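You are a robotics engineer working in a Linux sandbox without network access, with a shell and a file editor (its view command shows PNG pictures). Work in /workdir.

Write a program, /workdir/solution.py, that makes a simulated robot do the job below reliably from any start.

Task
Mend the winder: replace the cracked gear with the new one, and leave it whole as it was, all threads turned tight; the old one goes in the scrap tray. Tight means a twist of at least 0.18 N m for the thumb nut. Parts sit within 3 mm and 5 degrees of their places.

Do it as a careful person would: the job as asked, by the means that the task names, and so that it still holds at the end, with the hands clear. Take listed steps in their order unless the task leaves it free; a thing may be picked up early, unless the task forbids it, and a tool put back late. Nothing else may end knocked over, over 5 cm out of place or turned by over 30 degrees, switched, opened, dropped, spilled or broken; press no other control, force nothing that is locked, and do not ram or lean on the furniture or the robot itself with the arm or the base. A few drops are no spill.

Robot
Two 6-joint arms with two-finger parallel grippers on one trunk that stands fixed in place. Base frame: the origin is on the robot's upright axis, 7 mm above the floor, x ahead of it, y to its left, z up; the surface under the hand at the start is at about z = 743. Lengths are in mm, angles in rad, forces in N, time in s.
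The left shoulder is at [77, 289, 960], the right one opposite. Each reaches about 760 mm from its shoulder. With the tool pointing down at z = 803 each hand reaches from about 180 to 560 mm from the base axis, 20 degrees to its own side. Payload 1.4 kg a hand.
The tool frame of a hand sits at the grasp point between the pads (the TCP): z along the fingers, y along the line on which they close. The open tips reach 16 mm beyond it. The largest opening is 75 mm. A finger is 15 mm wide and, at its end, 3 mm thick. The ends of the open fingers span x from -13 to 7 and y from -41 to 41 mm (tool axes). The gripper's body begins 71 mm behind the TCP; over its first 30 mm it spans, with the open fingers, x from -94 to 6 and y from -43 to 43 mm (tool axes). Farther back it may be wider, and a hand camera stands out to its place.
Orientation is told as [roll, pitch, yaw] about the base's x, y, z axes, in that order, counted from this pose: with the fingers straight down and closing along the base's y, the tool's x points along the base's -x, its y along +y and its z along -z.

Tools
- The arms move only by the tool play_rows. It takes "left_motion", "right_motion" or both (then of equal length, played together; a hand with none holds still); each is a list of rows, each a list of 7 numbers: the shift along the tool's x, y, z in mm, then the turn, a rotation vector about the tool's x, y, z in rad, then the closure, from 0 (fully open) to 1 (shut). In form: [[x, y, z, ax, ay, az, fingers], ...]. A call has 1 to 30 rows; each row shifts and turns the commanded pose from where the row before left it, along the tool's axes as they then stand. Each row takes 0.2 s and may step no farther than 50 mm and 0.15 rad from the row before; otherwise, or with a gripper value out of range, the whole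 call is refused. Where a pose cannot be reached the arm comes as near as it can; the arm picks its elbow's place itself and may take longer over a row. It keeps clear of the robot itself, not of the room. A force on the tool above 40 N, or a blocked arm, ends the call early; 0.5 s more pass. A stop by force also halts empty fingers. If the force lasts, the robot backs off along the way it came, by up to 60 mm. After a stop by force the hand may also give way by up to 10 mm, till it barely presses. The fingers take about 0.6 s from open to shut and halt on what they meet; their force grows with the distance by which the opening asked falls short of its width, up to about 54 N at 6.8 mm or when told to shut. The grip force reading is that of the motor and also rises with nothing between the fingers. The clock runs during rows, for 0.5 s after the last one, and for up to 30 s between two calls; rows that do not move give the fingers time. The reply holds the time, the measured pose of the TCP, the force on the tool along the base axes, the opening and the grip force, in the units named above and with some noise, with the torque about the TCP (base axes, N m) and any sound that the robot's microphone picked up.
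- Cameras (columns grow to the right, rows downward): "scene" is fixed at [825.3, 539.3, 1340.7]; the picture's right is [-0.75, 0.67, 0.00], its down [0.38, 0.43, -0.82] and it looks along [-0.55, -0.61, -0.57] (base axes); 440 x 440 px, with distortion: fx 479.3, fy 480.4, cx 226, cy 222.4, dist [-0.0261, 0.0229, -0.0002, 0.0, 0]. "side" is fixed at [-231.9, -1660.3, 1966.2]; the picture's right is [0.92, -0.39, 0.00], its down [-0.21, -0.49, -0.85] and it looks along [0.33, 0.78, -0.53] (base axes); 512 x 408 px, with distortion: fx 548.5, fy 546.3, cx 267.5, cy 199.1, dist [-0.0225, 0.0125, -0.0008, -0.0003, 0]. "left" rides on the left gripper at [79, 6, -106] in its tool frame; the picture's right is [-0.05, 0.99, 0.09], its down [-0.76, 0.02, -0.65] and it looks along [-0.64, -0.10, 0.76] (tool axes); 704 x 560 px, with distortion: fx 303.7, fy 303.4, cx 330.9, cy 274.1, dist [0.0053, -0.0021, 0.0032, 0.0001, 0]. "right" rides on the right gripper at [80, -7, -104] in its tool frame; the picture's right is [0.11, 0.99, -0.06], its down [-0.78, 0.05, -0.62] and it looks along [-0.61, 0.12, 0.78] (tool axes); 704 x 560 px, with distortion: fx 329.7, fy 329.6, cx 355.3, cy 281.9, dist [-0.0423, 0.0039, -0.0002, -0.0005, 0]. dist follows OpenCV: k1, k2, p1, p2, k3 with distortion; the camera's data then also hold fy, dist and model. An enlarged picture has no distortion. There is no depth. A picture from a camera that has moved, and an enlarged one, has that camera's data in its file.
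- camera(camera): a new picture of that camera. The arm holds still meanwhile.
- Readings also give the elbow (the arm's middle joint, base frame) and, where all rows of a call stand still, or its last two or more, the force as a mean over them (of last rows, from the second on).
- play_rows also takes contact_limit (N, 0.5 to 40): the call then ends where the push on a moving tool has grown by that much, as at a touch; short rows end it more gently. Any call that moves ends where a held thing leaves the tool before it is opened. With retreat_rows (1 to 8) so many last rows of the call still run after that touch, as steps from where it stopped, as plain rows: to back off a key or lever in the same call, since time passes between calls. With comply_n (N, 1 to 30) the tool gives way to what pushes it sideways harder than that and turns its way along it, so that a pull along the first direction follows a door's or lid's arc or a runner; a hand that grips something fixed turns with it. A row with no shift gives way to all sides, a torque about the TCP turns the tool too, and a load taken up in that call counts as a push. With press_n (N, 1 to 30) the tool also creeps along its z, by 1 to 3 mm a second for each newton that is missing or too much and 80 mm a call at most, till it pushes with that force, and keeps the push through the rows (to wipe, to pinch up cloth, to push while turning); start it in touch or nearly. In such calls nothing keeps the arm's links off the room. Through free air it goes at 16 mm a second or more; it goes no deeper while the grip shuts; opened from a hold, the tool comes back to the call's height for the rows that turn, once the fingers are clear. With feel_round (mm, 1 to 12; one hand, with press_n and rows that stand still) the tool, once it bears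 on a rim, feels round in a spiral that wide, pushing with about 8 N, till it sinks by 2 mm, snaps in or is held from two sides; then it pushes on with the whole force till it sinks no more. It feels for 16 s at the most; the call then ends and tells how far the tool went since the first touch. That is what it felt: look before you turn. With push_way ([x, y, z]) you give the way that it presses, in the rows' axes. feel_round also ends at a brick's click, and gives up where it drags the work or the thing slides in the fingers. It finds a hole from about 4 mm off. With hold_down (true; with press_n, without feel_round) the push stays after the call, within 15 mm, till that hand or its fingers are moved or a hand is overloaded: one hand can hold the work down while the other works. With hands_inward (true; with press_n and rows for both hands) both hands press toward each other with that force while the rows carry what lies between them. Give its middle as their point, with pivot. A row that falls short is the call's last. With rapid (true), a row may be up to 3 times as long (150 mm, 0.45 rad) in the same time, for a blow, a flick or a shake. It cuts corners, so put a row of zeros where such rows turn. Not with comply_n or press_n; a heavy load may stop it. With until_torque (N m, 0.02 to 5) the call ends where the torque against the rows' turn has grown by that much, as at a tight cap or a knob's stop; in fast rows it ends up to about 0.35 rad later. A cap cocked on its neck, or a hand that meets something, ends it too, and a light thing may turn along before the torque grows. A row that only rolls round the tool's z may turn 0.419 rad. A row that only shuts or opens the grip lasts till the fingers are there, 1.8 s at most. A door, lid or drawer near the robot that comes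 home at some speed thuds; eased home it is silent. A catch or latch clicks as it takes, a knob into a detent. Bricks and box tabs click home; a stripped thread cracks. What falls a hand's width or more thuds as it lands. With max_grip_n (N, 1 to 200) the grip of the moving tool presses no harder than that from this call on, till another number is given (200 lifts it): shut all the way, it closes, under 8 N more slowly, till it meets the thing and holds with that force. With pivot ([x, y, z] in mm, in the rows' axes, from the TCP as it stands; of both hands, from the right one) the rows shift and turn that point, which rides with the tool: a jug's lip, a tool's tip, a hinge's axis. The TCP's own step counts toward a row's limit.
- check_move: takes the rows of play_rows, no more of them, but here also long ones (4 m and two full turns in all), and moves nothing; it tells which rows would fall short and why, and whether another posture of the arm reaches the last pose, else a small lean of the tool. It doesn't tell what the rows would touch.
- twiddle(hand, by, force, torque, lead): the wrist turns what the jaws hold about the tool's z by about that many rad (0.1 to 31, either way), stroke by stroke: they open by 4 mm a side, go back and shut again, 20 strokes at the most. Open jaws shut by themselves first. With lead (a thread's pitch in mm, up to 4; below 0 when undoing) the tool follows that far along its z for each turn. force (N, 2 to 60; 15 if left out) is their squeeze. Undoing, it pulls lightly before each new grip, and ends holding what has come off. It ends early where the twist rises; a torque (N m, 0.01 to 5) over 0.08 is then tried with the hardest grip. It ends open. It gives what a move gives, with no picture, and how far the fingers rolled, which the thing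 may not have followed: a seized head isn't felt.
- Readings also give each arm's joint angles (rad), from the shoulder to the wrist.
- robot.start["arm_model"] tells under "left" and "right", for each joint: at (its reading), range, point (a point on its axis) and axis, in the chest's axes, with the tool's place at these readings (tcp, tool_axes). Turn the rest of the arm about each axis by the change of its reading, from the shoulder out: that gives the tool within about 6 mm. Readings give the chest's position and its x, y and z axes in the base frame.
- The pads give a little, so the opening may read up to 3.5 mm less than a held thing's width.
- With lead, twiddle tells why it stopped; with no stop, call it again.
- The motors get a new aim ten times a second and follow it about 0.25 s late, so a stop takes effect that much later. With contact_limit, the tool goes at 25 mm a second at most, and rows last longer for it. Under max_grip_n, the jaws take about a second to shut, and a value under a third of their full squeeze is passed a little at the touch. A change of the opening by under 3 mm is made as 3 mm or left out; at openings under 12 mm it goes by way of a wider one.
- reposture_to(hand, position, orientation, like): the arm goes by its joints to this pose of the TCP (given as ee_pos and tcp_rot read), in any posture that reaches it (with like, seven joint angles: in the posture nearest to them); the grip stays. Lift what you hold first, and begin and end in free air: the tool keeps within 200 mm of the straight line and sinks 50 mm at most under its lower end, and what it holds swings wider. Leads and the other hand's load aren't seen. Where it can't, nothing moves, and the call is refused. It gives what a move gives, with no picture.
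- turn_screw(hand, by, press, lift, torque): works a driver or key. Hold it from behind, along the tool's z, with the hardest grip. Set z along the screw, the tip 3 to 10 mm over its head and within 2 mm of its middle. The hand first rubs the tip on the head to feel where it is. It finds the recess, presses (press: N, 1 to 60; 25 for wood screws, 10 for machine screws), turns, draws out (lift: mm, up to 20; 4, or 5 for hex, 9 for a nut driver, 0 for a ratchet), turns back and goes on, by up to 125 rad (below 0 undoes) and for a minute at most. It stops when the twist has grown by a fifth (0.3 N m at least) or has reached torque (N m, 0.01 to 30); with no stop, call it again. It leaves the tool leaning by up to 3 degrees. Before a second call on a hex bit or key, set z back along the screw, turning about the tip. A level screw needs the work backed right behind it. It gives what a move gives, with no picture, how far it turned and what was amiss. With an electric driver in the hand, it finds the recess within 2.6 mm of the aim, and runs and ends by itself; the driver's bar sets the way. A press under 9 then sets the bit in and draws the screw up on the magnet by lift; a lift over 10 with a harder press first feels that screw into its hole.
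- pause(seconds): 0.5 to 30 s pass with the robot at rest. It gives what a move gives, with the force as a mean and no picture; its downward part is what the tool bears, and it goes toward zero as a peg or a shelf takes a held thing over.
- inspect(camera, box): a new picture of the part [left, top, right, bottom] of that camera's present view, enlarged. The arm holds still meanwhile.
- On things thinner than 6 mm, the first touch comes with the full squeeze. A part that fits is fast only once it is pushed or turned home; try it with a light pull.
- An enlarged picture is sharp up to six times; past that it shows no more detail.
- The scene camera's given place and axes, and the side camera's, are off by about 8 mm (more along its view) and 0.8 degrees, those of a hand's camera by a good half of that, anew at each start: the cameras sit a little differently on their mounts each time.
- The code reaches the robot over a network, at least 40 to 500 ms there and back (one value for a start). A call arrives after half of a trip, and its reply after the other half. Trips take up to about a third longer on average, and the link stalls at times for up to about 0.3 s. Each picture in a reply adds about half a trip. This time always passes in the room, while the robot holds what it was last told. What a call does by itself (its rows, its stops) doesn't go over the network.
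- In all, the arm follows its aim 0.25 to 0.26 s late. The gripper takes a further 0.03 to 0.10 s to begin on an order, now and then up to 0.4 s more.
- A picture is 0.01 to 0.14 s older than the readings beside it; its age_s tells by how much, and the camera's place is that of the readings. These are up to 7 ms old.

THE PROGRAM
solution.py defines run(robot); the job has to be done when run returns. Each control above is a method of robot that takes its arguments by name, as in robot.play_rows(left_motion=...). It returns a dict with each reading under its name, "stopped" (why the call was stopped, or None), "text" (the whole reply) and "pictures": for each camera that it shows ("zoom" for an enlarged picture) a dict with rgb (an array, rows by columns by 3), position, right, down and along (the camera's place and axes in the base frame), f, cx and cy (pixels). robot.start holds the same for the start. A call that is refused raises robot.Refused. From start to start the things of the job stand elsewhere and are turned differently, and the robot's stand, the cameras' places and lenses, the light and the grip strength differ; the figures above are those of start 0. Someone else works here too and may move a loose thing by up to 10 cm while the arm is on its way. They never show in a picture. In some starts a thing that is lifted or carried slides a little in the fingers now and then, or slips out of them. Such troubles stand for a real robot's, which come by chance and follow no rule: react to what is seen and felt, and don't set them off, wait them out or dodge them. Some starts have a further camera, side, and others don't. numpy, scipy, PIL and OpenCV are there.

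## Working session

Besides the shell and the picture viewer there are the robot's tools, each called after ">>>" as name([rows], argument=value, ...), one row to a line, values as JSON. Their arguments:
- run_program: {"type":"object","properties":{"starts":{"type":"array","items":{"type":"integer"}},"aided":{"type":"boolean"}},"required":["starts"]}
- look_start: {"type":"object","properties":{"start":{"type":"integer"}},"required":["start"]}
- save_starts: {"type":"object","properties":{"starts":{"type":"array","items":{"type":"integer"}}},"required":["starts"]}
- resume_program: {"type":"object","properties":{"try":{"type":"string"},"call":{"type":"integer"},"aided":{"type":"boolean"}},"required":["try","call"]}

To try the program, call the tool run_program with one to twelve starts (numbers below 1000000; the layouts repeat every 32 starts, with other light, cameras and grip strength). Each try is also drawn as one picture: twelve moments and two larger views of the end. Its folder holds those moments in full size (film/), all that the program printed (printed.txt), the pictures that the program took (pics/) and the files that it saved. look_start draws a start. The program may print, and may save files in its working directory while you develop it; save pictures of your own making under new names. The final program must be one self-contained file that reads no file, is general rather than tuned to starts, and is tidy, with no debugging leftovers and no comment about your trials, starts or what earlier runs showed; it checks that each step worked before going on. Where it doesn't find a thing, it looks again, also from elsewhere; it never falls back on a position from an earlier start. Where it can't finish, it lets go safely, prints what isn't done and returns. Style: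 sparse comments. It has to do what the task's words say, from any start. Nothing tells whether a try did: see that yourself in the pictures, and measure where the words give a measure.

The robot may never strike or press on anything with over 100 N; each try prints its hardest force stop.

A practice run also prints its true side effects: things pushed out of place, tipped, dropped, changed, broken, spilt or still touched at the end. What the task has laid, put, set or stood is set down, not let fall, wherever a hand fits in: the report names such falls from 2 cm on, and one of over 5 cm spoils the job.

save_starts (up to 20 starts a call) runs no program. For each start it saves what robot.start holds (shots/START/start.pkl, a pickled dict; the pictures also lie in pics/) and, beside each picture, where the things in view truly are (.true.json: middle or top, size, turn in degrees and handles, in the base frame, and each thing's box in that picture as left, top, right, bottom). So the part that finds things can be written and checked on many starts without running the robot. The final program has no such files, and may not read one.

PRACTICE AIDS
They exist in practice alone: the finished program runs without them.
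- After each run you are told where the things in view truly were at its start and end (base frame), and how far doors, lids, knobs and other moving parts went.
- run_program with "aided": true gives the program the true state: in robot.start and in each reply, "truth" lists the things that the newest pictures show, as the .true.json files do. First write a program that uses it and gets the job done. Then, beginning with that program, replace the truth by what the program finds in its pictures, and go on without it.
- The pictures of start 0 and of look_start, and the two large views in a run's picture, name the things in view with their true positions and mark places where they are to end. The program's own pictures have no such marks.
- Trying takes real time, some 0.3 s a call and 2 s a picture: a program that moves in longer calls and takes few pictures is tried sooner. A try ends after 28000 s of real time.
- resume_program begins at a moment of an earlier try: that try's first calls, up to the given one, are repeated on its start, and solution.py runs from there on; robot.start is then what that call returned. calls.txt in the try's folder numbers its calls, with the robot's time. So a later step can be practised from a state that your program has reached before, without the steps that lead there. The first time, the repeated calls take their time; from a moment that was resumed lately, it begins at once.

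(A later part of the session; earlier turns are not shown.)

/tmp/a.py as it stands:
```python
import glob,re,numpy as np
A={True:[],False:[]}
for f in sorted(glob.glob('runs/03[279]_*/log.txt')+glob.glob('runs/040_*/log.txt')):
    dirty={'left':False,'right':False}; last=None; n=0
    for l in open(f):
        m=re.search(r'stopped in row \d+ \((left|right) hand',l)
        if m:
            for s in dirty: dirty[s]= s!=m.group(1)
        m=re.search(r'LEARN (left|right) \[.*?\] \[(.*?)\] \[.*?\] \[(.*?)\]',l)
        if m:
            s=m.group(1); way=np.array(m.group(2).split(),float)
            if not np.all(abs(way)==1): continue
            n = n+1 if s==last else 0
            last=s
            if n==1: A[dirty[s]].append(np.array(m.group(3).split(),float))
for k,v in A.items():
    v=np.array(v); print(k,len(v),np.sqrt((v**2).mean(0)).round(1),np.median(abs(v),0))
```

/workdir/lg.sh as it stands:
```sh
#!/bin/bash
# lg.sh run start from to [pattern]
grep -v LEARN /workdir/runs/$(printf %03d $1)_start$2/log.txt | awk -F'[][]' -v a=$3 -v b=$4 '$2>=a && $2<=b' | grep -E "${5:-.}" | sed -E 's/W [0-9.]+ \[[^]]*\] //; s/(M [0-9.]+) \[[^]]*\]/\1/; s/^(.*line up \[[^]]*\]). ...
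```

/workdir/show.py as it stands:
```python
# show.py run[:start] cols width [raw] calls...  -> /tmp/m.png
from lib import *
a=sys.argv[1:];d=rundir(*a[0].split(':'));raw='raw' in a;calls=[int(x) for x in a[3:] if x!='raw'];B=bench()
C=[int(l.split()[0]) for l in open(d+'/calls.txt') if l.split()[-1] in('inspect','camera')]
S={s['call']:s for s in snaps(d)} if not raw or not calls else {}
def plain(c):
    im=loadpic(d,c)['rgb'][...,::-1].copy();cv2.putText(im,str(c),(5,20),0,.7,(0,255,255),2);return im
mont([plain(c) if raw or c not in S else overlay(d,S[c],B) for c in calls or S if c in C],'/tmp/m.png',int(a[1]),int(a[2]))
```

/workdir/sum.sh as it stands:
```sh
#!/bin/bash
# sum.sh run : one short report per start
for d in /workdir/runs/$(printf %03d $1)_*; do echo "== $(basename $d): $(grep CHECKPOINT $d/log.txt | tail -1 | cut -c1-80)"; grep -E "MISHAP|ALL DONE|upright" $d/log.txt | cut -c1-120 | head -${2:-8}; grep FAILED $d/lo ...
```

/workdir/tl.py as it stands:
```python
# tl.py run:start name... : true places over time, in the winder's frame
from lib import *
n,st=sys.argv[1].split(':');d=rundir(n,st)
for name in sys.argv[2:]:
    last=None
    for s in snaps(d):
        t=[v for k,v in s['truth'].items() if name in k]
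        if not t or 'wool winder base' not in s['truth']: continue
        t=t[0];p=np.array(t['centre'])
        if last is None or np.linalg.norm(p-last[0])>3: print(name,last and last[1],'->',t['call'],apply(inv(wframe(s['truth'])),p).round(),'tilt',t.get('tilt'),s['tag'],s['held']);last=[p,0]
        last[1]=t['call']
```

>>> run_program(starts=[92,58,118,119,120,121,122,123,124,125,126,127], aided=true)

```text
start 92: the program ran to its end; ended at 1454 s after 650 calls; force stops 0; side effects: none; picture: runs/042_start92/film.png
truly, at the start (base frame, mm): wool winder base middle [425.0, 144.0, 796.0], turned -35.0 degrees; large gear middle [403.0, 159.0, 787.0], turned -35.0 degrees; new gear middle [606.0, 2.0, 767.0], turned -73.0 degrees; gear bridge middle [425.0, 144.0, 787.0], turned -35.0 degrees; crank middle [403.0, 159.0, 812.0], turned -35.0 degrees; winding cone middle [471.0, 112.0, 836.0], turned -35.0 degrees; thumb nut middle [341.0, 201.0, 801.0], turned -35.0 degrees; cracked gear middle [472.0, 115.0, 787.0], turned -35.0 degrees; scrap tray top [231.0, 245.0, 754.0], turned -20.0 degrees; scrap tray middle [231.0, 245.0, 764.0], turned -20.0 degrees; thread take-up lever middle [534.0, 441.0, 1022.0], slid to 0.0 (shut 0.0, open 34.0); leaflet middle [572.0, 284.0, 883.0], turned -31.0 degrees; bobbin middle [397.0, 472.0, 760.0], turned -31.0 degrees; thread tension dial middle [582.0, 432.0, 1020.0], turned to 41.1 degrees (shut 0.0, open 110.0); empty bobbin middle [356.0, 497.0, 760.0], turned -31.0 degrees; empty bobbin middle [315.0, 522.0, 760.0], turned -31.0 degrees
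truly, at the end (base frame, mm): wool winder base middle [425.0, 145.0, 796.0], turned -35.0 degrees; large gear middle [403.0, 160.0, 787.0], turned -35.0 degrees; new gear middle [470.0, 113.0, 787.0], turned -35.0 degrees; gear bridge middle [425.0, 145.0, 787.0], turned -35.0 degrees; crank middle [403.0, 160.0, 812.0], turned -35.0 degrees; winding cone middle [470.0, 113.0, 836.0], turned -35.0 degrees; thumb nut middle [341.0, 203.0, 801.0], turned 147.0 degrees; cracked gear middle [245.0, 250.0, 771.0], turned -65.0 degrees; scrap tray top [231.0, 245.0, 754.0], turned -20.0 degrees; empty bobbin middle [356.0, 497.0, 760.0], turned -31.0 degrees; empty bobbin middle [315.0, 522.0, 760.0], turned -31.0 degrees; scrap tray middle [231.0, 245.0, 764.0], turned -20.0 degrees; bobbin middle [397.0, 472.0, 760.0], turned -31.0 degrees; fabric swatch middle [211.0, 504.0, 751.0], its own corners [[131.0, 455.0, 751.0], [209.0, 414.0, 751.0], [289.0, 552.0, 751.0], [211.0, 593.0, 751.0]], 100% lying open; bobbin tray middle [368.0, 515.0, 756.0], turned -31.0 degrees; bobbin middle [378.0, 533.0, 760.0], turned -31.0 degrees
truly, parts that move: thread take-up lever slides from 0 (shut) to 34 (open) mm: 0 at the start, 0 to 0 on the way, 0 at the end; thread tension dial turns from 0 (shut) to 110 (open) degrees: 41.1 at the start, 41.1 to 41.1 on the way, 41.1 at the end; stitch length dial turns from 0 (shut) to 200 (open) degrees: 100 at the start, 100 to 100 on the way, 100 at the end; stitch selector dial turns from 0 (shut) to 180 (open) degrees: 60 at the start, 60 to 60 on the way, 60 at the end; needle position dial turns from 0 (shut) to 48 (open) degrees: 24 at the start, 24 to 24 on the way, 24 at the end; stitch width dial turns from 0 (shut) to 88 (open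) degrees: 0 at the start, 0 to 0 on the way, 0 at the end

start 58: the program ran to its end; ended at 1534 s after 671 calls; force stops 0; side effects: none; picture: runs/042_start58/film.png
truly, at the start (base frame, mm): wool winder base middle [446.0, -108.0, 805.0], turned -35.0 degrees; large gear middle [424.0, -92.0, 796.0], turned -35.0 degrees; new gear middle [625.0, -210.0, 776.0], turned -35.0 degrees; gear bridge middle [446.0, -108.0, 796.0], turned -35.0 degrees; crank middle [424.0, -92.0, 821.0], turned -35.0 degrees; winding cone middle [491.0, -139.0, 845.0], turned -35.0 degrees; thumb nut middle [362.0, -49.0, 810.0], turned -35.0 degrees; cracked gear middle [493.0, -136.0, 796.0], turned -35.0 degrees; scrap tray top [298.0, 163.0, 763.0], turned -46.0 degrees; scrap tray middle [298.0, 163.0, 773.0], turned -46.0 degrees; leaflet middle [612.0, 44.0, 892.0], turned -53.0 degrees; thread take-up lever middle [635.0, 205.0, 1031.0], slid to 0.0 (shut 0.0, open 34.0); bobbin middle [519.0, 284.0, 769.0], turned -53.0 degrees; thread tension dial middle [676.0, 178.0, 1029.0], turned to 41.1 degrees (shut 0.0, open 110.0); empty bobbin middle [491.0, 323.0, 769.0], turned -53.0 degrees; fabric swatch middle [359.0, 383.0, 760.0], its own corners [[266.0, 369.0, 760.0], [323.0, 301.0, 760.0], [449.0, 399.0, 760.0], [391.0, 466.0, 760.0]], 100% lying open
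truly, at the end (base frame, mm): wool winder base middle [446.0, -107.0, 805.0], turned -35.0 degrees; large gear middle [424.0, -92.0, 796.0], turned -35.0 degrees; new gear middle [491.0, -139.0, 796.0], turned -35.0 degrees; gear bridge middle [445.0, -108.0, 796.0], turned -35.0 degrees; crank middle [424.0, -92.0, 822.0], turned -35.0 degrees; winding cone middle [491.0, -139.0, 845.0], turned -35.0 degrees; thumb nut middle [363.0, -49.0, 810.0], turned 108.0 degrees; cracked gear middle [300.0, 162.0, 780.0], turned 0.0 degrees; scrap tray top [298.0, 163.0, 763.0], turned -46.0 degrees; fabric swatch middle [359.0, 383.0, 760.0], its own corners [[266.0, 369.0, 760.0], [323.0, 301.0, 760.0], [449.0, 399.0, 760.0], [391.0, 466.0, 760.0]], 100% lying open; fabric swatch middle [281.0, 487.0, 761.0], its own corners [[187.0, 487.0, 760.0], [233.0, 411.0, 762.0], [372.0, 489.0, 760.0], [327.0, 563.0, 760.0]], 100% lying open; empty bobbin middle [462.0, 361.0, 769.0], turned -53.0 degrees; bobbin middle [495.0, 387.0, 769.0], turned -53.0 degrees; empty bobbin middle [491.0, 323.0, 769.0], turned -53.0 degrees; scrap tray middle [298.0, 163.0, 773.0], turned -46.0 degrees; tailor chalk middle [421.0, 563.0, 763.0], turned 4.0 degrees
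truly, parts that move: thread take-up lever slides from 0 (shut) to 34 (open) mm: 0 at the start, 0 to 0 on the way, 0 at the end; thread tension dial turns from 0 (shut) to 110 (open) degrees: 41.1 at the start, 41.1 to 41.1 on the way, 41.1 at the end

start 118: the program ran to its end; ended at 1332 s after 599 calls; force stops 0; side effects: none; picture: runs/042_start118/film.png
truly, at the start (base frame, mm): wool winder base middle [485.0, -77.0, 789.0], turned -55.0 degrees; large gear middle [469.0, -55.0, 780.0], turned -55.0 degrees; new gear middle [651.0, -258.0, 760.0], turned -43.0 degrees; gear bridge middle [485.0, -77.0, 780.0], turned -55.0 degrees; crank middle [469.0, -56.0, 805.0], turned -55.0 degrees; winding cone middle [516.0, -122.0, 829.0], turned -55.0 degrees; thumb nut middle [425.0, 6.0, 794.0], turned -55.0 degrees; cracked gear middle [519.0, -120.0, 780.0], turned -55.0 degrees; scrap tray top [323.0, 138.0, 747.0], turned -42.0 degrees; scrap tray middle [323.0, 138.0, 757.0], turned -42.0 degrees; fabric swatch middle [438.0, 342.0, 744.0], its own corners [[345.0, 329.0, 744.0], [400.0, 260.0, 744.0], [528.0, 355.0, 744.0], [472.0, 424.0, 744.0]], 100% lying open; leaflet middle [683.0, -3.0, 876.0], turned -55.0 degrees; empty bobbin middle [568.0, 278.0, 753.0], turned -55.0 degrees; empty bobbin middle [541.0, 317.0, 753.0], turned -55.0 degrees; bobbin middle [596.0, 239.0, 753.0], turned -55.0 degrees
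truly, at the end (base frame, mm): wool winder base middle [484.0, -77.0, 789.0], turned -55.0 degrees; large gear middle [469.0, -55.0, 780.0], turned -54.0 degrees; new gear middle [516.0, -121.0, 780.0], turned -57.0 degrees; gear bridge middle [484.0, -76.0, 780.0], turned -55.0 degrees; crank middle [468.0, -55.0, 805.0], turned -54.0 degrees; winding cone middle [517.0, -122.0, 829.0], turned -57.0 degrees; thumb nut middle [425.0, 6.0, 794.0], turned 70.0 degrees; cracked gear middle [323.0, 139.0, 764.0], turned 3.0 degrees; scrap tray top [323.0, 138.0, 747.0], turned -42.0 degrees; fabric swatch middle [363.0, 447.0, 745.0], its own corners [[269.0, 449.0, 744.0], [313.0, 373.0, 745.0], [454.0, 447.0, 744.0], [410.0, 522.0, 744.0]], 100% lying open; fabric swatch middle [438.0, 342.0, 744.0], its own corners [[345.0, 329.0, 744.0], [400.0, 260.0, 744.0], [528.0, 355.0, 744.0], [472.0, 424.0, 744.0]], 100% lying open; scrap tray middle [323.0, 138.0, 757.0], turned -42.0 degrees; tailor chalk middle [482.0, 489.0, 747.0], turned 68.0 degrees; thimble middle [519.0, 425.0, 754.0], turned -108.0 degrees; empty bobbin middle [541.0, 317.0, 753.0], turned -55.0 degrees; tailor chalk middle [372.0, 628.0, 747.0], turned -69.0 degrees
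truly, parts that move: thread tension dial turns from 0 (shut) to 110 (open) degrees: 41.1 at the start, 41.1 to 41.1 on the way, 41.1 at the end; stitch length dial turns from 0 (shut) to 200 (open) degrees: 100 at the start, 100 to 100 on the way, 100 at the end

start 119: the program ran to its end; ended at 1345 s after 588 calls; force stops 0; side effects: none; picture: runs/042_start119/film.png
truly, at the start (base frame, mm): wool winder base middle [402.0, -47.0, 804.0], turned -49.0 degrees; large gear middle [385.0, -26.0, 795.0], turned -49.0 degrees; new gear middle [536.0, -154.0, 775.0], turned -54.0 degrees; gear bridge middle [402.0, -47.0, 795.0], turned -49.0 degrees; crank middle [384.0, -26.0, 820.0], turned -49.0 degrees; winding cone middle [439.0, -88.0, 844.0], turned -49.0 degrees; thumb nut middle [335.0, 30.0, 809.0], turned -49.0 degrees; cracked gear middle [441.0, -86.0, 795.0], turned -49.0 degrees; scrap tray top [274.0, 170.0, 762.0], turned -58.0 degrees; scrap tray middle [274.0, 170.0, 772.0], turned -58.0 degrees; leaflet middle [593.0, 121.0, 891.0], turned -48.0 degrees; thread take-up lever middle [600.0, 283.0, 1030.0], slid to 0.0 (shut 0.0, open 34.0); bobbin middle [478.0, 351.0, 768.0], turned -48.0 degrees; empty bobbin middle [445.0, 386.0, 768.0], turned -48.0 degrees; fabric swatch middle [308.0, 433.0, 759.0], its own corners [[217.0, 410.0, 759.0], [281.0, 348.0, 759.0], [396.0, 458.0, 759.0], [332.0, 519.0, 759.0]], 100% lying open; thread tension dial middle [644.0, 261.0, 1028.0], turned to 41.1 degrees (shut 0.0, open 110.0)
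truly, at the end (base frame, mm): wool winder base middle [403.0, -47.0, 804.0], turned -49.0 degrees; large gear middle [385.0, -27.0, 795.0], turned -49.0 degrees; new gear middle [439.0, -88.0, 795.0], turned -49.0 degrees; gear bridge middle [403.0, -47.0, 795.0], turned -49.0 degrees; crank middle [385.0, -27.0, 821.0], turned -49.0 degrees; winding cone middle [439.0, -88.0, 844.0], turned -49.0 degrees; thumb nut middle [336.0, 30.0, 809.0], turned 46.0 degrees; cracked gear middle [276.0, 171.0, 779.0], turned -13.0 degrees; scrap tray top [274.0, 170.0, 762.0], turned -58.0 degrees; fabric swatch middle [308.0, 433.0, 759.0], its own corners [[217.0, 410.0, 759.0], [281.0, 348.0, 759.0], [396.0, 458.0, 759.0], [332.0, 519.0, 759.0]], 100% lying open; empty bobbin middle [413.0, 422.0, 768.0], turned -48.0 degrees; empty bobbin middle [445.0, 386.0, 768.0], turned -48.0 degrees; bobbin middle [444.0, 450.0, 768.0], turned -48.0 degrees; bobbin tray middle [461.0, 400.0, 764.0], turned -48.0 degrees; bobbin middle [476.0, 414.0, 768.0], turned -48.0 degrees; bobbin middle [478.0, 351.0, 768.0], turned -48.0 degrees
truly, parts that move: thread take-up lever slides from 0 (shut) to 34 (open) mm: 0 at the start, 0 to 0 on the way, 0 at the end; thread tension dial turns from 0 (shut) to 110 (open) degrees: 41.1 at the start, 41.1 to 41.1 on the way, 41.1 at the end

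start 120: the program ran to its end; ended at 1584 s after 593 calls; force stops 0; side effects: none; picture: runs/042_start120/film.png
truly, at the start (base frame, mm): wool winder base middle [396.0, -40.0, 792.0], turned -57.0 degrees; large gear middle [381.0, -18.0, 783.0], turned -57.0 degrees; new gear middle [545.0, -231.0, 763.0], turned -69.0 degrees; gear bridge middle [396.0, -40.0, 783.0], turned -57.0 degrees; crank middle [381.0, -18.0, 808.0], turned -57.0 degrees; winding cone middle [426.0, -86.0, 832.0], turned -57.0 degrees; thumb nut middle [340.0, 45.0, 797.0], turned -57.0 degrees; cracked gear middle [429.0, -84.0, 783.0], turned -57.0 degrees; scrap tray top [295.0, 243.0, 750.0], turned -66.0 degrees; scrap tray middle [295.0, 243.0, 760.0], turned -66.0 degrees; leaflet middle [621.0, 66.0, 879.0], turned -56.0 degrees; bobbin middle [539.0, 310.0, 756.0], turned -56.0 degrees; fabric swatch middle [383.0, 415.0, 747.0], its own corners [[290.0, 405.0, 747.0], [344.0, 335.0, 747.0], [474.0, 427.0, 747.0], [419.0, 497.0, 747.0]], 100% lying open; empty bobbin middle [512.0, 349.0, 756.0], turned -56.0 degrees; thread tension dial middle [691.0, 197.0, 1016.0], turned to 41.1 degrees (shut 0.0, open 110.0); empty bobbin middle [485.0, 389.0, 756.0], turned -56.0 degrees
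truly, at the end (base frame, mm): wool winder base middle [396.0, -40.0, 792.0], turned -57.0 degrees; large gear middle [381.0, -17.0, 783.0], turned -56.0 degrees; new gear middle [426.0, -85.0, 783.0], turned -57.0 degrees; gear bridge middle [395.0, -40.0, 783.0], turned -57.0 degrees; crank middle [380.0, -17.0, 808.0], turned -56.0 degrees; winding cone middle [426.0, -85.0, 832.0], turned -57.0 degrees; thumb nut middle [339.0, 46.0, 797.0], turned 54.0 degrees; cracked gear middle [297.0, 247.0, 767.0], turned -66.0 degrees; scrap tray top [295.0, 243.0, 750.0], turned -66.0 degrees; fabric swatch middle [383.0, 415.0, 747.0], its own corners [[290.0, 405.0, 747.0], [344.0, 335.0, 747.0], [474.0, 427.0, 747.0], [419.0, 497.0, 747.0]], 100% lying open; scrap tray middle [295.0, 243.0, 760.0], turned -66.0 degrees; fabric swatch middle [310.0, 522.0, 748.0], its own corners [[216.0, 526.0, 747.0], [259.0, 449.0, 748.0], [401.0, 520.0, 747.0], [359.0, 597.0, 747.0]], 100% lying open; empty bobbin middle [485.0, 389.0, 756.0], turned -56.0 degrees; thimble middle [436.0, 527.0, 757.0], turned -36.0 degrees; empty bobbin middle [512.0, 349.0, 756.0], turned -56.0 degrees; bobbin middle [520.0, 413.0, 756.0], turned -56.0 degrees
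truly, parts that move: thread tension dial turns from 0 (shut) to 110 (open) degrees: 41.1 at the start, 41.1 to 41.1 on the way, 41.1 at the end; bobbin cover slides from 0 (shut) to 32 (open) mm: 0 at the start, 0 to 0 on the way, 0 at the end; presser foot slides from 0 (shut) to 9 (open) mm: 8 at the start, 8 to 8 on the way, 8 at the end

start 121: the program ran to its end; ended at 1598 s after 718 calls; force stops 0; side effects: none; picture: runs/042_start121/film.png
truly, at the start (base frame, mm): wool winder base middle [511.0, -138.0, 790.0], turned -61.0 degrees; large gear middle [498.0, -115.0, 781.0], turned -61.0 degrees; new gear middle [677.0, -308.0, 761.0], turned -34.0 degrees; gear bridge middle [511.0, -138.0, 782.0], turned -61.0 degrees; crank middle [497.0, -115.0, 807.0], turned -61.0 degrees; winding cone middle [538.0, -186.0, 831.0], turned -61.0 degrees; thumb nut middle [461.0, -49.0, 796.0], turned -61.0 degrees; cracked gear middle [541.0, -184.0, 781.0], turned -61.0 degrees; scrap tray top [383.0, 78.0, 749.0], turned -32.0 degrees; scrap tray middle [383.0, 78.0, 759.0], turned -32.0 degrees; fabric swatch middle [462.0, 299.0, 745.0], its own corners [[369.0, 285.0, 745.0], [425.0, 217.0, 745.0], [552.0, 314.0, 745.0], [495.0, 382.0, 745.0]], 100% lying open; empty bobbin middle [593.0, 237.0, 754.0], turned -54.0 degrees; empty bobbin middle [565.0, 276.0, 754.0], turned -54.0 degrees
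truly, at the end (base frame, mm): wool winder base middle [508.0, -138.0, 790.0], turned -60.0 degrees; large gear middle [495.0, -114.0, 781.0], turned -59.0 degrees; new gear middle [536.0, -185.0, 781.0], turned -59.0 degrees; gear bridge middle [509.0, -138.0, 782.0], turned -60.0 degrees; crank middle [495.0, -114.0, 807.0], turned -59.0 degrees; winding cone middle [537.0, -185.0, 831.0], turned -59.0 degrees; thumb nut middle [457.0, -50.0, 796.0], turned 104.0 degrees; cracked gear middle [384.0, 79.0, 765.0], turned -31.0 degrees; scrap tray top [383.0, 78.0, 749.0], turned -32.0 degrees; fabric swatch middle [385.0, 403.0, 746.0], its own corners [[291.0, 404.0, 746.0], [337.0, 328.0, 747.0], [476.0, 405.0, 745.0], [431.0, 479.0, 745.0]], 100% lying open; fabric swatch middle [462.0, 299.0, 745.0], its own corners [[369.0, 285.0, 745.0], [425.0, 217.0, 745.0], [552.0, 314.0, 745.0], [495.0, 382.0, 745.0]], 100% lying open; ruler middle [357.0, 592.0, 746.0], turned 47.0 degrees; thimble middle [527.0, 383.0, 755.0], turned -74.0 degrees; tailor chalk middle [513.0, 521.0, 748.0], turned 24.0 degrees; tailor chalk middle [475.0, 590.0, 748.0], turned -33.0 degrees; empty bobbin middle [565.0, 276.0, 754.0], turned -54.0 degrees

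start 122: the program ran to its end; ended at 1863 s after 749 calls; force stops 0; side effects: none; picture: runs/042_start122/film.png
truly, at the start (base frame, mm): wool winder base middle [446.0, -108.0, 793.0], turned -35.0 degrees; large gear middle [424.0, -92.0, 784.0], turned -35.0 degrees; new gear middle [625.0, -210.0, 764.0], turned -35.0 degrees; gear bridge middle [446.0, -108.0, 784.0], turned -35.0 degrees; crank middle [424.0, -92.0, 809.0], turned -35.0 degrees; winding cone middle [491.0, -139.0, 833.0], turned -35.0 degrees; thumb nut middle [362.0, -49.0, 798.0], turned -35.0 degrees; cracked gear middle [493.0, -136.0, 784.0], turned -35.0 degrees; scrap tray top [298.0, 163.0, 751.0], turned -46.0 degrees; scrap tray middle [298.0, 163.0, 761.0], turned -46.0 degrees; leaflet middle [612.0, 44.0, 880.0], turned -53.0 degrees; bobbin middle [519.0, 284.0, 757.0], turned -53.0 degrees; empty bobbin middle [491.0, 323.0, 757.0], turned -53.0 degrees; fabric swatch middle [359.0, 383.0, 748.0], its own corners [[266.0, 369.0, 748.0], [323.0, 301.0, 748.0], [449.0, 399.0, 748.0], [391.0, 466.0, 748.0]], 100% lying open; thread tension dial middle [676.0, 178.0, 1017.0], turned to 41.1 degrees (shut 0.0, open 110.0); empty bobbin middle [462.0, 361.0, 757.0], turned -53.0 degrees
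truly, at the end (base frame, mm): wool winder base middle [446.0, -107.0, 793.0], turned -35.0 degrees; large gear middle [424.0, -91.0, 784.0], turned -35.0 degrees; new gear middle [491.0, -138.0, 784.0], turned -36.0 degrees; gear bridge middle [445.0, -107.0, 784.0], turned -35.0 degrees; crank middle [424.0, -91.0, 809.0], turned -35.0 degrees; winding cone middle [491.0, -138.0, 833.0], turned -36.0 degrees; thumb nut middle [363.0, -48.0, 798.0], turned -69.0 degrees; cracked gear middle [301.0, 168.0, 768.0], turned 2.0 degrees; scrap tray top [300.0, 167.0, 751.0], turned -44.0 degrees; fabric swatch middle [359.0, 383.0, 748.0], its own corners [[266.0, 369.0, 748.0], [323.0, 301.0, 748.0], [449.0, 399.0, 748.0], [391.0, 466.0, 748.0]], 100% lying open; fabric swatch middle [281.0, 487.0, 749.0], its own corners [[187.0, 487.0, 748.0], [233.0, 411.0, 749.0], [372.0, 489.0, 748.0], [327.0, 563.0, 748.0]], 100% lying open; empty bobbin middle [462.0, 361.0, 757.0], turned -53.0 degrees; bobbin middle [495.0, 387.0, 757.0], turned -53.0 degrees; empty bobbin middle [491.0, 323.0, 757.0], turned -53.0 degrees; scrap tray middle [300.0, 167.0, 761.0], turned -44.0 degrees; tailor chalk middle [421.0, 563.0, 751.0], turned 4.0 degrees
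truly, parts that move: thread tension dial turns from 0 (shut) to 110 (open) degrees: 41.1 at the start, 41.1 to 41.1 on the way, 41.1 at the end; thread take-up lever slides from 0 (shut) to 34 (open) mm: 0 at the start, 0 to 0 on the way, 0 at the end; reverse lever slides from 0 (shut) to 20 (open) mm: -0 at the start, -0 to -0 on the way, -0 at the end; stitch selector dial turns from 0 (shut) to 180 (open) degrees: 60 at the start, 60 to 60 on the way, 60 at the end

start 123: the program ran to its end; ended at 1397 s after 606 calls; force stops 0; side effects: none; picture: runs/042_start123/film.png
truly, at the start (base frame, mm): wool winder base middle [455.0, -22.0, 801.0], turned -95.0 degrees; large gear middle [457.0, 5.0, 792.0], turned -95.0 degrees; new gear middle [543.0, -242.0, 772.0], turned -83.0 degrees; gear bridge middle [455.0, -22.0, 793.0], turned -95.0 degrees; crank middle [457.0, 5.0, 818.0], turned -95.0 degrees; winding cone middle [450.0, -77.0, 842.0], turned -95.0 degrees; thumb nut middle [464.0, 79.0, 807.0], turned -95.0 degrees; cracked gear middle [453.0, -77.0, 792.0], turned -95.0 degrees; scrap tray top [524.0, 225.0, 760.0], turned -135.0 degrees; scrap tray middle [524.0, 225.0, 770.0], turned -135.0 degrees; felt pen middle [609.0, -361.0, 762.0], turned -34.0 degrees; leaflet middle [701.0, -56.0, 888.0], turned -90.0 degrees; pen cap middle [575.0, -411.0, 763.0], turned -34.0 degrees
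truly, at the end (base frame, mm): wool winder base middle [455.0, -21.0, 801.0], turned -95.0 degrees; large gear middle [457.0, 6.0, 792.0], turned -95.0 degrees; new gear middle [450.0, -76.0, 792.0], turned -94.0 degrees; gear bridge middle [455.0, -21.0, 793.0], turned -95.0 degrees; crank middle [457.0, 6.0, 818.0], turned -95.0 degrees; winding cone middle [451.0, -76.0, 842.0], turned -94.0 degrees; thumb nut middle [464.0, 81.0, 807.0], turned 21.0 degrees; cracked gear middle [525.0, 226.0, 776.0], turned -46.0 degrees; scrap tray top [524.0, 225.0, 760.0], turned -135.0 degrees; scrap tray middle [524.0, 225.0, 770.0], turned -135.0 degrees; pen cap middle [575.0, -411.0, 763.0], turned -34.0 degrees; felt pen middle [609.0, -361.0, 762.0], turned -34.0 degrees
truly, parts that move: reverse lever slides from 0 (shut) to 20 (open) mm: -0 at the start, -0 to -0 on the way, -0 at the end; stitch selector dial turns from 0 (shut) to 180 (open) degrees: 60 at the start, 60 to 60 on the way, 60 at the end; stitch length dial turns from 0 (shut) to 200 (open) degrees: 100 at the start, 100 to 100 on the way, 100 at the end; bobbin cover slides from 0 (shut) to 32 (open) mm: 0 at the start, 0 to 0 on the way, 0 at the end; thread take-up lever slides from 0 (shut) to 34 (open) mm: 0 at the start, 0 to 0 on the way, 0 at the end; thread tension dial turns from 0 (shut) to 110 (open) degrees: 41.1 at the start, 41.1 to 41.1 on the way, 41.1 at the end; sewing pedal turns from 0 (shut) to 12 (open) degrees: -0 at the start, -0 to -0 on the way, -0 at the end; accessory drawer slides from 0 (shut) to 95 (open) mm: 0 at the start, 0 to 0 on the way, 0 at the end

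start 124: the program ran to its end; ended at 1701 s after 661 calls; force stops 0; side effects: none; picture: runs/042_start124/film.png
truly, at the start (base frame, mm): wool winder base middle [425.0, 144.0, 794.0], turned -35.0 degrees; large gear middle [403.0, 159.0, 785.0], turned -35.0 degrees; new gear middle [606.0, 2.0, 765.0], turned -73.0 degrees; gear bridge middle [425.0, 144.0, 786.0], turned -35.0 degrees; crank middle [403.0, 159.0, 811.0], turned -35.0 degrees; winding cone middle [471.0, 112.0, 835.0], turned -35.0 degrees; thumb nut middle [341.0, 201.0, 800.0], turned -35.0 degrees; cracked gear middle [472.0, 115.0, 785.0], turned -35.0 degrees; scrap tray top [231.0, 245.0, 753.0], turned -20.0 degrees; thread take-up lever middle [534.0, 441.0, 1021.0], slid to 0.0 (shut 0.0, open 34.0); scrap tray middle [231.0, 245.0, 763.0], turned -20.0 degrees; thread tension dial middle [582.0, 432.0, 1019.0], turned to 41.1 degrees (shut 0.0, open 110.0); leaflet middle [572.0, 284.0, 881.0], turned -31.0 degrees; bobbin middle [397.0, 472.0, 759.0], turned -31.0 degrees; empty bobbin middle [356.0, 497.0, 759.0], turned -31.0 degrees; empty bobbin middle [315.0, 522.0, 759.0], turned -31.0 degrees
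truly, at the end (base frame, mm): wool winder base middle [425.0, 144.0, 794.0], turned -35.0 degrees; large gear middle [403.0, 160.0, 785.0], turned -35.0 degrees; new gear middle [470.0, 113.0, 785.0], turned -33.0 degrees; gear bridge middle [425.0, 144.0, 786.0], turned -35.0 degrees; crank middle [403.0, 160.0, 811.0], turned -35.0 degrees; winding cone middle [470.0, 114.0, 835.0], turned -33.0 degrees; thumb nut middle [341.0, 202.0, 800.0], turned 81.0 degrees; cracked gear middle [247.0, 251.0, 769.0], turned -65.0 degrees; scrap tray top [231.0, 245.0, 753.0], turned -20.0 degrees; empty bobbin middle [356.0, 497.0, 759.0], turned -31.0 degrees; scrap tray middle [231.0, 245.0, 763.0], turned -20.0 degrees; empty bobbin middle [315.0, 522.0, 759.0], turned -31.0 degrees; bobbin middle [397.0, 472.0, 759.0], turned -31.0 degrees; fabric swatch middle [211.0, 504.0, 749.0], its own corners [[131.0, 455.0, 749.0], [209.0, 414.0, 749.0], [289.0, 552.0, 749.0], [211.0, 593.0, 749.0]], 100% lying open; bobbin tray middle [368.0, 515.0, 755.0], turned -31.0 degrees; bobbin middle [378.0, 533.0, 759.0], turned -31.0 degrees
truly, parts that move: thread take-up lever slides from 0 (shut) to 34 (open) mm: 0 at the start, 0 to 0 on the way, 0 at the end; thread tension dial turns from 0 (shut) to 110 (open) degrees: 41.1 at the start, 41.1 to 41.1 on the way, 41.1 at the end; reverse lever slides from 0 (shut) to 20 (open) mm: -0 at the start, -0 to -0 on the way, -0 at the end; stitch selector dial turns from 0 (shut) to 180 (open) degrees: 60 at the start, 60 to 60 on the way, 60 at the end; stitch width dial turns from 0 (shut) to 88 (open) degrees: 0 at the start, 0 to 0 on the way, 0 at the end; sewing pedal turns from 0 (shut) to 12 (open) degrees: -0 at the start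, -0 to -0 on the way, -0 at the end; needle position dial turns from 0 (shut) to 48 (open) degrees: 24 at the start, 24 to 24 on the way, 24 at the end

start 125: the program ran to its end; ended at 1441 s after 616 calls; force stops 0; side effects: none; picture: runs/042_start125/film.png
truly, at the start (base frame, mm): wool winder base middle [522.0, -19.0, 797.0], turned -73.0 degrees; large gear middle [514.0, 7.0, 788.0], turned -73.0 degrees; new gear middle [589.0, -171.0, 768.0], turned -71.0 degrees; gear bridge middle [522.0, -19.0, 789.0], turned -73.0 degrees; crank middle [514.0, 7.0, 814.0], turned -73.0 degrees; winding cone middle [538.0, -71.0, 838.0], turned -73.0 degrees; thumb nut middle [492.0, 78.0, 803.0], turned -73.0 degrees; cracked gear middle [541.0, -70.0, 788.0], turned -73.0 degrees; scrap tray top [524.0, 304.0, 756.0], turned -79.0 degrees; scrap tray middle [524.0, 304.0, 766.0], turned -79.0 degrees
truly, at the end (base frame, mm): wool winder base middle [522.0, -18.0, 797.0], turned -73.0 degrees; large gear middle [514.0, 8.0, 788.0], turned -72.0 degrees; new gear middle [538.0, -70.0, 788.0], turned -72.0 degrees; gear bridge middle [521.0, -18.0, 789.0], turned -72.0 degrees; crank middle [514.0, 8.0, 814.0], turned -72.0 degrees; winding cone middle [538.0, -70.0, 838.0], turned -72.0 degrees; thumb nut middle [491.0, 79.0, 803.0], turned 43.0 degrees; cracked gear middle [521.0, 305.0, 772.0], turned -34.0 degrees; scrap tray top [524.0, 304.0, 756.0], turned -79.0 degrees; scrap tray middle [524.0, 304.0, 766.0], turned -79.0 degrees; fabric swatch middle [655.0, 461.0, 752.0], its own corners [[564.0, 485.0, 752.0], [589.0, 401.0, 752.0], [743.0, 439.0, 752.0], [718.0, 524.0, 752.0]], 100% lying open
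truly, parts that move: sewing pedal turns from 0 (shut) to 12 (open) degrees: -0 at the start, -0 to -0 on the way, -0 at the end; needle position dial turns from 0 (shut) to 48 (open) degrees: 24 at the start, 24 to 24 on the way, 24 at the end; thread tension dial turns from 0 (shut) to 110 (open) degrees: 41.1 at the start, 41.1 to 41.1 on the way, 41.1 at the end; power switch slides from 0 (shut) to 9 (open) mm: -0 at the start, -0 to -0 on the way, -0 at the end

start 126: the program ran to its end; ended at 1502 s after 626 calls; force stops 0; side effects: none; picture: runs/042_start126/film.png
truly, at the start (base frame, mm): wool winder base middle [383.0, -125.0, 786.0], turned -60.0 degrees; large gear middle [370.0, -101.0, 777.0], turned -60.0 degrees; new gear middle [493.0, -337.0, 757.0], turned -66.0 degrees; gear bridge middle [383.0, -125.0, 777.0], turned -60.0 degrees; crank middle [370.0, -101.0, 802.0], turned -60.0 degrees; winding cone middle [410.0, -172.0, 826.0], turned -60.0 degrees; thumb nut middle [333.0, -36.0, 791.0], turned -60.0 degrees; cracked gear middle [413.0, -171.0, 777.0], turned -60.0 degrees; scrap tray top [286.0, 138.0, 744.0], turned -75.0 degrees; scrap tray middle [286.0, 138.0, 754.0], turned -75.0 degrees; leaflet middle [577.0, -18.0, 873.0], turned -59.0 degrees; bobbin middle [509.0, 230.0, 750.0], turned -59.0 degrees; thread tension dial middle [654.0, 109.0, 1010.0], turned to 41.1 degrees (shut 0.0, open 110.0); empty bobbin middle [484.0, 271.0, 750.0], turned -59.0 degrees; bobbin cover middle [620.0, 130.0, 812.0], slid to 0.0 (shut 0.0, open 32.0); fabric swatch middle [359.0, 344.0, 741.0], its own corners [[265.0, 339.0, 741.0], [315.0, 266.0, 741.0], [450.0, 351.0, 741.0], [399.0, 424.0, 741.0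]], 100% lying open
truly, at the end (base frame, mm): wool winder base middle [383.0, -125.0, 786.0], turned -60.0 degrees; large gear middle [370.0, -101.0, 777.0], turned -61.0 degrees; new gear middle [410.0, -172.0, 777.0], turned -61.0 degrees; gear bridge middle [383.0, -125.0, 777.0], turned -61.0 degrees; crank middle [370.0, -102.0, 802.0], turned -61.0 degrees; winding cone middle [411.0, -173.0, 826.0], turned -61.0 degrees; thumb nut middle [333.0, -36.0, 791.0], turned 24.0 degrees; cracked gear middle [288.0, 141.0, 761.0], turned -29.0 degrees; scrap tray top [286.0, 138.0, 744.0], turned -75.0 degrees; fabric swatch middle [292.0, 455.0, 742.0], its own corners [[198.0, 464.0, 741.0], [237.0, 385.0, 742.0], [383.0, 448.0, 741.0], [345.0, 526.0, 741.0]], 100% lying open; fabric swatch middle [359.0, 344.0, 741.0], its own corners [[265.0, 339.0, 741.0], [315.0, 266.0, 741.0], [450.0, 351.0, 741.0], [399.0, 424.0, 741.0]], 100% lying open; empty bobbin middle [459.0, 312.0, 750.0], turned -59.0 degrees; bobbin middle [495.0, 334.0, 750.0], turned -59.0 degrees; empty bobbin middle [484.0, 271.0, 750.0], turned -59.0 degrees; scrap tray middle [286.0, 138.0, 754.0], turned -75.0 degrees; thimble middle [522.0, 416.0, 751.0], turned -45.0 degrees
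truly, parts that move: thread tension dial turns from 0 (shut) to 110 (open) degrees: 41.1 at the start, 41.1 to 41.1 on the way, 41.1 at the end; bobbin cover slides from 0 (shut) to 32 (open) mm: 0 at the start, 0 to 0 on the way, 0 at the end; sewing pedal turns from 0 (shut) to 12 (open) degrees: -0 at the start, -0 to -0 on the way, -0 at the end

start 127: the program ran to its end; ended at 1382 s after 614 calls; force stops 0; side effects: none; picture: runs/042_start127/film.png
truly, at the start (base frame, mm): wool winder base middle [458.0, -27.0, 786.0], turned -107.0 degrees; large gear middle [466.0, -1.0, 777.0], turned -107.0 degrees; new gear middle [434.0, -274.0, 757.0], turned -113.0 degrees; gear bridge middle [458.0, -27.0, 777.0], turned -107.0 degrees; crank middle [465.0, -1.0, 802.0], turned -107.0 degrees; winding cone middle [442.0, -79.0, 826.0], turned -107.0 degrees; thumb nut middle [487.0, 71.0, 791.0], turned -107.0 degrees; cracked gear middle [445.0, -80.0, 777.0], turned -107.0 degrees; scrap tray top [585.0, 265.0, 744.0], turned -96.0 degrees; scrap tray middle [585.0, 265.0, 754.0], turned -96.0 degrees; pen cap middle [482.0, -434.0, 747.0], turned -71.0 degrees; leaflet middle [699.0, -134.0, 873.0], turned -102.0 degrees; felt pen middle [539.0, -414.0, 746.0], turned -71.0 degrees
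truly, at the end (base frame, mm): wool winder base middle [458.0, -26.0, 786.0], turned -107.0 degrees; large gear middle [466.0, 0.0, 777.0], turned -106.0 degrees; new gear middle [442.0, -79.0, 777.0], turned -106.0 degrees; gear bridge middle [458.0, -26.0, 777.0], turned -107.0 degrees; crank middle [466.0, 0.0, 802.0], turned -106.0 degrees; winding cone middle [443.0, -79.0, 826.0], turned -106.0 degrees; thumb nut middle [487.0, 72.0, 791.0], turned 3.0 degrees; cracked gear middle [589.0, 263.0, 761.0], turned -50.0 degrees; scrap tray top [585.0, 265.0, 744.0], turned -96.0 degrees; pen cap middle [482.0, -434.0, 747.0], turned -71.0 degrees; felt pen middle [539.0, -414.0, 746.0], turned -71.0 degrees; scrap tray middle [585.0, 265.0, 754.0], turned -96.0 degrees; sewing pedal middle [616.0, -623.0, 777.0], turned to -0.0 degrees (shut 0.0, open 12.0)
truly, parts that move: sewing pedal turns from 0 (shut) to 12 (open) degrees: -0 at the start, -0 to -0 on the way, -0 at the end; stitch length dial turns from 0 (shut) to 200 (open) degrees: 100 at the start, 100 to 100 on the way, 100 at the end; stitch width dial turns from 0 (shut) to 88 (open) degrees: 0 at the start, 0 to 0 on the way, 0 at the end; bobbin cover slides from 0 (shut) to 32 (open) mm: 0 at the start, 0 to 0 on the way, 0 at the end; needle position dial turns from 0 (shut) to 48 (open) degrees: 24 at the start, 24 to 24 on the way, 24 at the end; accessory drawer slides from 0 (shut) to 95 (open) mm: 0 at the start, 0 to 0 on the way, 0 at the end; thread tension dial turns from 0 (shut) to 110 (open) degrees: 41.1 at the start, 41.1 to 41.1 on the way, 41.1 at the end
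```

```bash
cd /workdir; ./sum.sh 42 12; for s in 92 58 118 119 120 121 122 123 124 125 126 127; do grep TWIST runs/042_start$s/log.txt | tail -1 | sed -E 's/.*TWIST \[([^]]*)\].*/\1/' | awk -v s=$s '{print s, $(NF-2), $(NF-1), $NF}'; done
```

```text
== 042_start118: [599] CHECKPOINT take the hands clear 1438 1332.0
[599] ALL DONE
== 042_start119: [588] CHECKPOINT take the hands clear 1462 1344.9
[588] ALL DONE
== 042_start120: [593] CHECKPOINT take the hands clear 1729 1583.4
[65] MISHAP the cone slipped from the fingers
[593] ALL DONE
== 042_start121: [718] CHECKPOINT take the hands clear 1800 1597.6
[394] MISHAP the fingers don't get round the bridge
[614] MISHAP the crank isn't quite where it was
[718] ALL DONE
== 042_start122: [749] CHECKPOINT take the hands clear 2111 1863.2
[385] MISHAP the thumb nut isn't seen
[749] ALL DONE
== 042_start123: [606] CHECKPOINT take the hands clear 1501 1396.8
[285] MISHAP the new gear isn't seen
[606] ALL DONE
== 042_start124: [661] CHECKPOINT take the hands clear 1802 1701.2
[280] MISHAP the new gear isn't seen
[661] ALL DONE
== 042_start125: [616] CHECKPOINT take the hands clear 1494 1441.3
[616] ALL DONE
== 042_start126: [626] CHECKPOINT take the hands clear 1664 1501.3
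[626] ALL DONE
== 042_start127: [614] CHECKPOINT take the hands clear 1476 1382.0
[614] ALL DONE
== 042_start58: [671] CHECKPOINT take the hands clear 1669 1533.8
[317] MISHAP the new gear isn't seen
[671] ALL DONE
== 042_start92: [650] CHECKPOINT take the hands clear 1602 1453.6
[650] ALL DONE
92 0.4 0.39 0.46
58 0.4 0.42 0.45
118 0.39 0.45 0.51
119 0.4 0.4 0.44
120 0.42 0.44 0.45
121 0.41 0.43 0.43
122 0.4 0.39 0.43
123 0.45 0.41 0.43
124 0.45 0.43 0.41
125 0.41 0.46 0.44
126 0.41 0.43 0.41
127 0.43 0.45 0.42
```

```bash
cd /workdir && sed -i "s#glob.glob('runs/03\[279\]_\*/log.txt')+glob.glob('runs/040_\*/log.txt')#glob.glob('runs/042_*/log.txt')#" /tmp/a.py && ./py /tmp/a.py; ./lg.sh 42 121 368 420 "reach miss|MISHAP|TEXT|bridge" | head -36; ./py tl.py 42:121 "wool winder base" | tail -4; ./py tl.py 42:122 "scrap tray" | tail -4; ./py tl.py 42:122 "thumb nut" | sed -n 4,14p
```

```text
True 11 [1.3 2.1 4.7 5.5 2.7 3.2] [1. 2. 3. 4. 3. 3.]
False 44 [2.2 5.7 7.4 7.9 3.8 2.8] [1.  3.  4.  4.  2.5 2. ]
[370] LOOK right bridge True M 0.87 [260.9 -20.1 -1.6] y22.3 t0.5 TRUE [260 -21 0] y22 t0
[377] LOOK right bridge True M 0.73 [259.2 -19.7 -0.7] y22.4 t0.2 TRUE [260 -21 0] y22 t0
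[377] reach miss [1.18 -1.4 23.41 -0.17 0.04 0.45]
[380] LOOK right bridge True M 0.75 [259.2 -20.1 -1.3] y22.4 t0.2 TRUE [260 -21 0] y22 t0
[380] reach miss [3.64 -1.74 5.36 -0.29 -0.88 0.06]
[383] LOOK right bridge True M 0.82 [258.5 -18.4 -0.9] y22.6 t0.1 TRUE [260 -21 0] y22 t0
[383] reach miss [-7.27 -7.53 1.19 -0.4 1.17 -0.45]
[386] LOOK right bridge True M 0.82 [261.5 -20.7 -1. ] y22.2 t0.1 TRUE [260 -21 0] y22 t0
[386] reach miss [1.1 8.56 0.72 0.37 0.08 0.7 ]
[389] LOOK right bridge True M 0.83 [258.1 -18.3 -1. ] y22.5 t0.1 TRUE [260 -21 0] y22 t0
[389] reach miss [-3.12 -9.16 0.77 -0.34 0.74 -0.45]
[392] LOOK right bridge True M 0.66 [259.1 -21.9 -0.3] y22.2 t0.4 TRUE [260 -21 0] y22 t0
[392] reach miss [3.56 7.42 0.29 0.38 -0.22 0.68]
[394] MISHAP the fingers don't get round the bridge
[397] LOOK right bridge True M 0.87 [259.7 -18.6 -1.5] y22.5 t0.4 TRUE [260 -21 0] y22 t0
[404] LOOK right bridge True M 0.84 [259.3 -18.6 -1.1] y22.5 t0.3 TRUE [260 -21 0] y22 t0
[404] reach miss [-8.81 -1.36 16.62 0.08 1.11 0.05]
[407] LOOK right bridge True M 0.84 [260.5 -19.4 -0.9] y22.4 t0.2 TRUE [260 -21 0] y22 t0
[407] reach miss [-1.8 0.32 0.66 -0.12 0.24 0.17]
[410] LOOK right bridge True M 0.84 [260.8 -20.2 -1.4] y22.3 t0.3 TRUE [260 -21 0] y22 t0
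[410] reach miss [-0.31 0.99 0.52 0.07 0.11 0.39]
[413] LOOK right bridge True M 0.84 [259.8 -19.7 14.1] y22.7 t0.7 TRUE [260 -21 14] y23 t1
[415] LOOK right bridge True M 0.78 [-2.7 2.9 58.4] y0.3 t0.9 TRUE [-3 3 57] y0 t1
[418] LOOK right bridge True M 0.78 [-0.1 1.1 52.4] y-0.4 t0.6 TRUE [-1 0 51] y0 t1
wool winder base None -> 8 [ 0.  0. 45.] tilt 0 winder None
scrap tray None -> 8 [-277.  137.   14.] tilt 0 winder None
scrap tray 459 -> 462 [-277.  142.   14.] tilt 0 thumb nut None
thumb nut 209 -> 213 [-101.   -0.   67.] tilt 1 thumb nut thumb nut
thumb nut 213 -> 215 [-103.    0.   80.] tilt 1 thumb nut thumb nut
thumb nut 215 -> 217 [-252.   31.   34.] tilt 2 thumb nut thumb nut
thumb nut 217 -> 220 [-254.   28.   10.] tilt 2 thumb nut thumb nut
thumb nut 381 -> 384 [-322.   55.   10.] tilt 0 thumb nut None
thumb nut 465 -> 468 [-321.   55.   27.] tilt 0 thumb nut thumb nut
thumb nut 468 -> 470 [-290.   51.   53.] tilt 3 thumb nut thumb nut
thumb nut 470 -> 473 [-288.   50.   17.] tilt 4 thumb nut thumb nut
thumb nut 476 -> 480 [-283.   46.   10.] tilt 0 thumb nut None
thumb nut 493 -> 496 [-285.   46.   27.] tilt 0 thumb nut thumb nut
thumb nut 496 -> 498 [-104.   -1.   75.] tilt 1 thumb nut thumb nut
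```

```bash
cd /workdir && awk -F'[][]' '$2>=371 && $2<=411' runs/042_start121/log.txt | grep -E "LEARN|reach" | cut -c1-200; ./lg.sh 42 122 384 500 "REC|recog|MISHAP|reach|set down|lift" | cut -c1-120 | head -50; ./py show.py 42:121 3 480 377 380 383 386 389 404
```

```text
[377] reach miss [1.18 -1.4 23.41 -0.17 0.04 0.45]
[378] LEARN right [-0.11 -0.46 0.67 -0.61 -0.25 -0.55] [-1 -1 -1 1 -1 -1] [-12. -7. 13. -4. -15. -24.] [-4. 14. 5. -8. 5. -0.] [-10. -53. -5. 7. -15. -11.]
[379] LEARN right [-0.09 -0.42 0.7 -0.68 -0.24 -0.53] [1 1 1 -1 1 1] [10. 48. 34. -70. 19. 14.] [2. 3. 10. -1. 2. -3.] [9. 30. 30. -34. 19. 18.]
[380] reach miss [3.64 -1.74 5.36 -0.29 -0.88 0.06]
[381] LEARN right [-0.11 -0.44 0.68 -0.64 -0.25 -0.55] [-1 -1 -1 1 -1 -1] [-12. -11. -10. 37. -12. -18.] [7. -8. 5. -5. -1. -8.] [-13. -43. -5. 7. -12. -12.]
[382] LEARN right [-0.09 -0.42 0.7 -0.67 -0.24 -0.53] [1 1 1 -1 1 1] [21. 11. 19. -36. 13. 6.] [9. 7. -6. -20. 7. -6.] [11. 32. 37. -35. 20. 15.]
[383] reach miss [-7.27 -7.53 1.19 -0.4 1.17 -0.45]
[384] LEARN right [-0.11 -0.43 0.67 -0.64 -0.25 -0.55] [-1 -1 -1 1 -1 -1] [-2. -5. -32. 18. -7. -22.] [-3. 1. -4. 3. -0. 6.] [-8. -49. -2. 3. -12. -17.]
[385] LEARN right [-0.09 -0.42 0.68 -0.67 -0.24 -0.53] [1 1 1 -1 1 1] [11. 19. 10. -29. 14. 20.] [-7. 1. 0. -3. -7. 4.] [17. 37. 32. -45. 25. 11.]
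[386] reach miss [1.1 8.56 0.72 0.37 0.08 0.7 ]
[387] LEARN right [-0.11 -0.44 0.67 -0.64 -0.25 -0.55] [-1 -1 -1 1 -1 -1] [-28. -20. -6. 22. -20. -10.] [3. 13. -8. 9. -0. -3.] [-10. -48. -4. 5. -13. -13.]
[388] LEARN right [-0.1 -0.42 0.69 -0.67 -0.24 -0.53] [1 1 1 -1 1 1] [17. 32. 6. -22. 14. 11.] [7. -2. 8. -17. 6. -6.] [12. 38. 33. -47. 20. 14.]
[389] reach miss [-3.12 -9.16 0.77 -0.34 0.74 -0.45]
[390] LEARN right [-0.11 -0.44 0.67 -0.64 -0.25 -0.55] [-1 -1 -1 1 -1 -1] [1. -20. -5. 14. -10. -24.] [1. -15. 9. -9. -2. -2.] [-8. -39. -10. 11. -13. -15.]
[391] LEARN right [-0.09 -0.42 0.69 -0.67 -0.24 -0.54] [1 1 1 -1 1 1] [15. 3. 23. -40. 12. 12.] [-9. 3. -5. 5. -2. 4.] [18. 37. 38. -58. 24. 10.]
[392] reach miss [3.56 7.42 0.29 0.38 -0.22 0.68]
[393] LEARN right [-0.11 -0.45 0.71 -0.66 -0.25 -0.55] [-1 -1 -1 1 -1 -1] [-26. -29. 7. 23. -21. -11.] [4. 19. -16. 5. -2. -3.] [-8. -49. -3. 5. -14. -17.]
[394] LEARN right [-0.09 -0.43 0.72 -0.69 -0.24 -0.53] [1 1 1 -1 1 1] [18. 37. -2. -26. 12. 11.] [1. 6. -14. 8. -5. 1.] [12. 39. 35. -54. 23. 12.]
[395] LEARN right [-0.1 -0.53 0.5 -0.37 -0.24 -0.54] [0. -0.14 -1. 1. -0. -0. ] [0. -90. -235. 324. -0. -0.] [-1. -7. 17. -2. 3. 2.] [-0. -17. -5. 7. 2. 3.]
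[404] reach miss [-8.81 -1.36 16.62 0.08 1.11 0.05]
[405] LEARN right [-0.1 -0.41 0.57 -0.43 -0.18 -0.58] [-1 -1 -1 1 -1 -1] [-10. 26. -50. 5. -15. -19.] [1. 11. -16. -7. 6. -4.] [-10. -53. 5. 5. -15. -11.]
[406] LEARN right [-0.09 -0.38 0.59 -0.48 -0.16 -0.56] [1 1 1 -1 1 1] [15. 33. 8. -52. 20. 10.] [2. 5. -7. -4. 0. -2.] [9. 30. 30. -34. 19. 18.]
[407] reach miss [-1.8 0.32 0.66 -0.12 0.24 0.17]
[408] LEARN right [-0.11 -0.4 0.57 -0.44 -0.18 -0.58] [-1 -1 -1 1 -1 -1] [-15. -9. -27. 33. -12. -16.] [5. 15. -9. 6. -3. -5.] [-10. -53. -5. 1. -11. -14.]
[409] LEARN right [-0.09 -0.38 0.59 -0.47 -0.16 -0.56] [1 1 1 -1 1 1] [19. 31. 8. -27. 11. 9.] [-1. 2. -4. -1. -2. -3.] [11. 33. 25. -37. 19. 16.]
[410] reach miss [-0.31 0.99 0.52 0.07 0.11 0.39]
[385] MISHAP the thumb nut isn't seen
[393] recognise thumb nut 0.65 True [-322.6 52.9 -2.7] y34.5 t0.4 TRUE [-322 55 0] y-89 t0
[393] REC thumb nut True [-307. 56. -0.] M 0.65 1025
[426] reach miss [-2.15 5.96 58.32 0.07 0.13 0.53]
[429] reach miss [-2.15 -4.72 -2.13 -0.5 0.21 -0.05]
[432] reach miss [-0.19 -0.54 -0.43 0.02 0.11 -0.22]
[434] lift 0 [-0.44 -0.77 1.25 -0.01 0.12 0.01]
[439] set down [-3.21 0.49 -3.2 0.11 0.66 0.32]
[456] reach miss [3.63 0.48 21.11 0.67 0.07 -0.14]
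[459] reach miss [0.12 3.14 10.56 0.97 0.26 -0.67]
[462] reach miss [0.27 -1.07 -4.46 -0.05 0.13 0.43]
[465] reach miss [-0.01 0.79 -1.42 0.06 0.28 0.44]
[467] lift 0 [-1.36 0.68 1.94 0.11 0.11 0. ]
[472] set down [1.94 -3.37 7.86 -0.28 -0.71 0.1 ]
[475] set down [2.55 -4.94 6.58 -0.44 -1.1 0.07]
[490] reach miss [-2.64 -0.09 26.21 0.08 0.19 -1.51]
[493] reach miss [-0.6 -0.5 -0.26 0. 0.17 -1.92]
[495] lift 0 [0.12 -0.83 1.52 -0.31 -0.16 -0.06]
```

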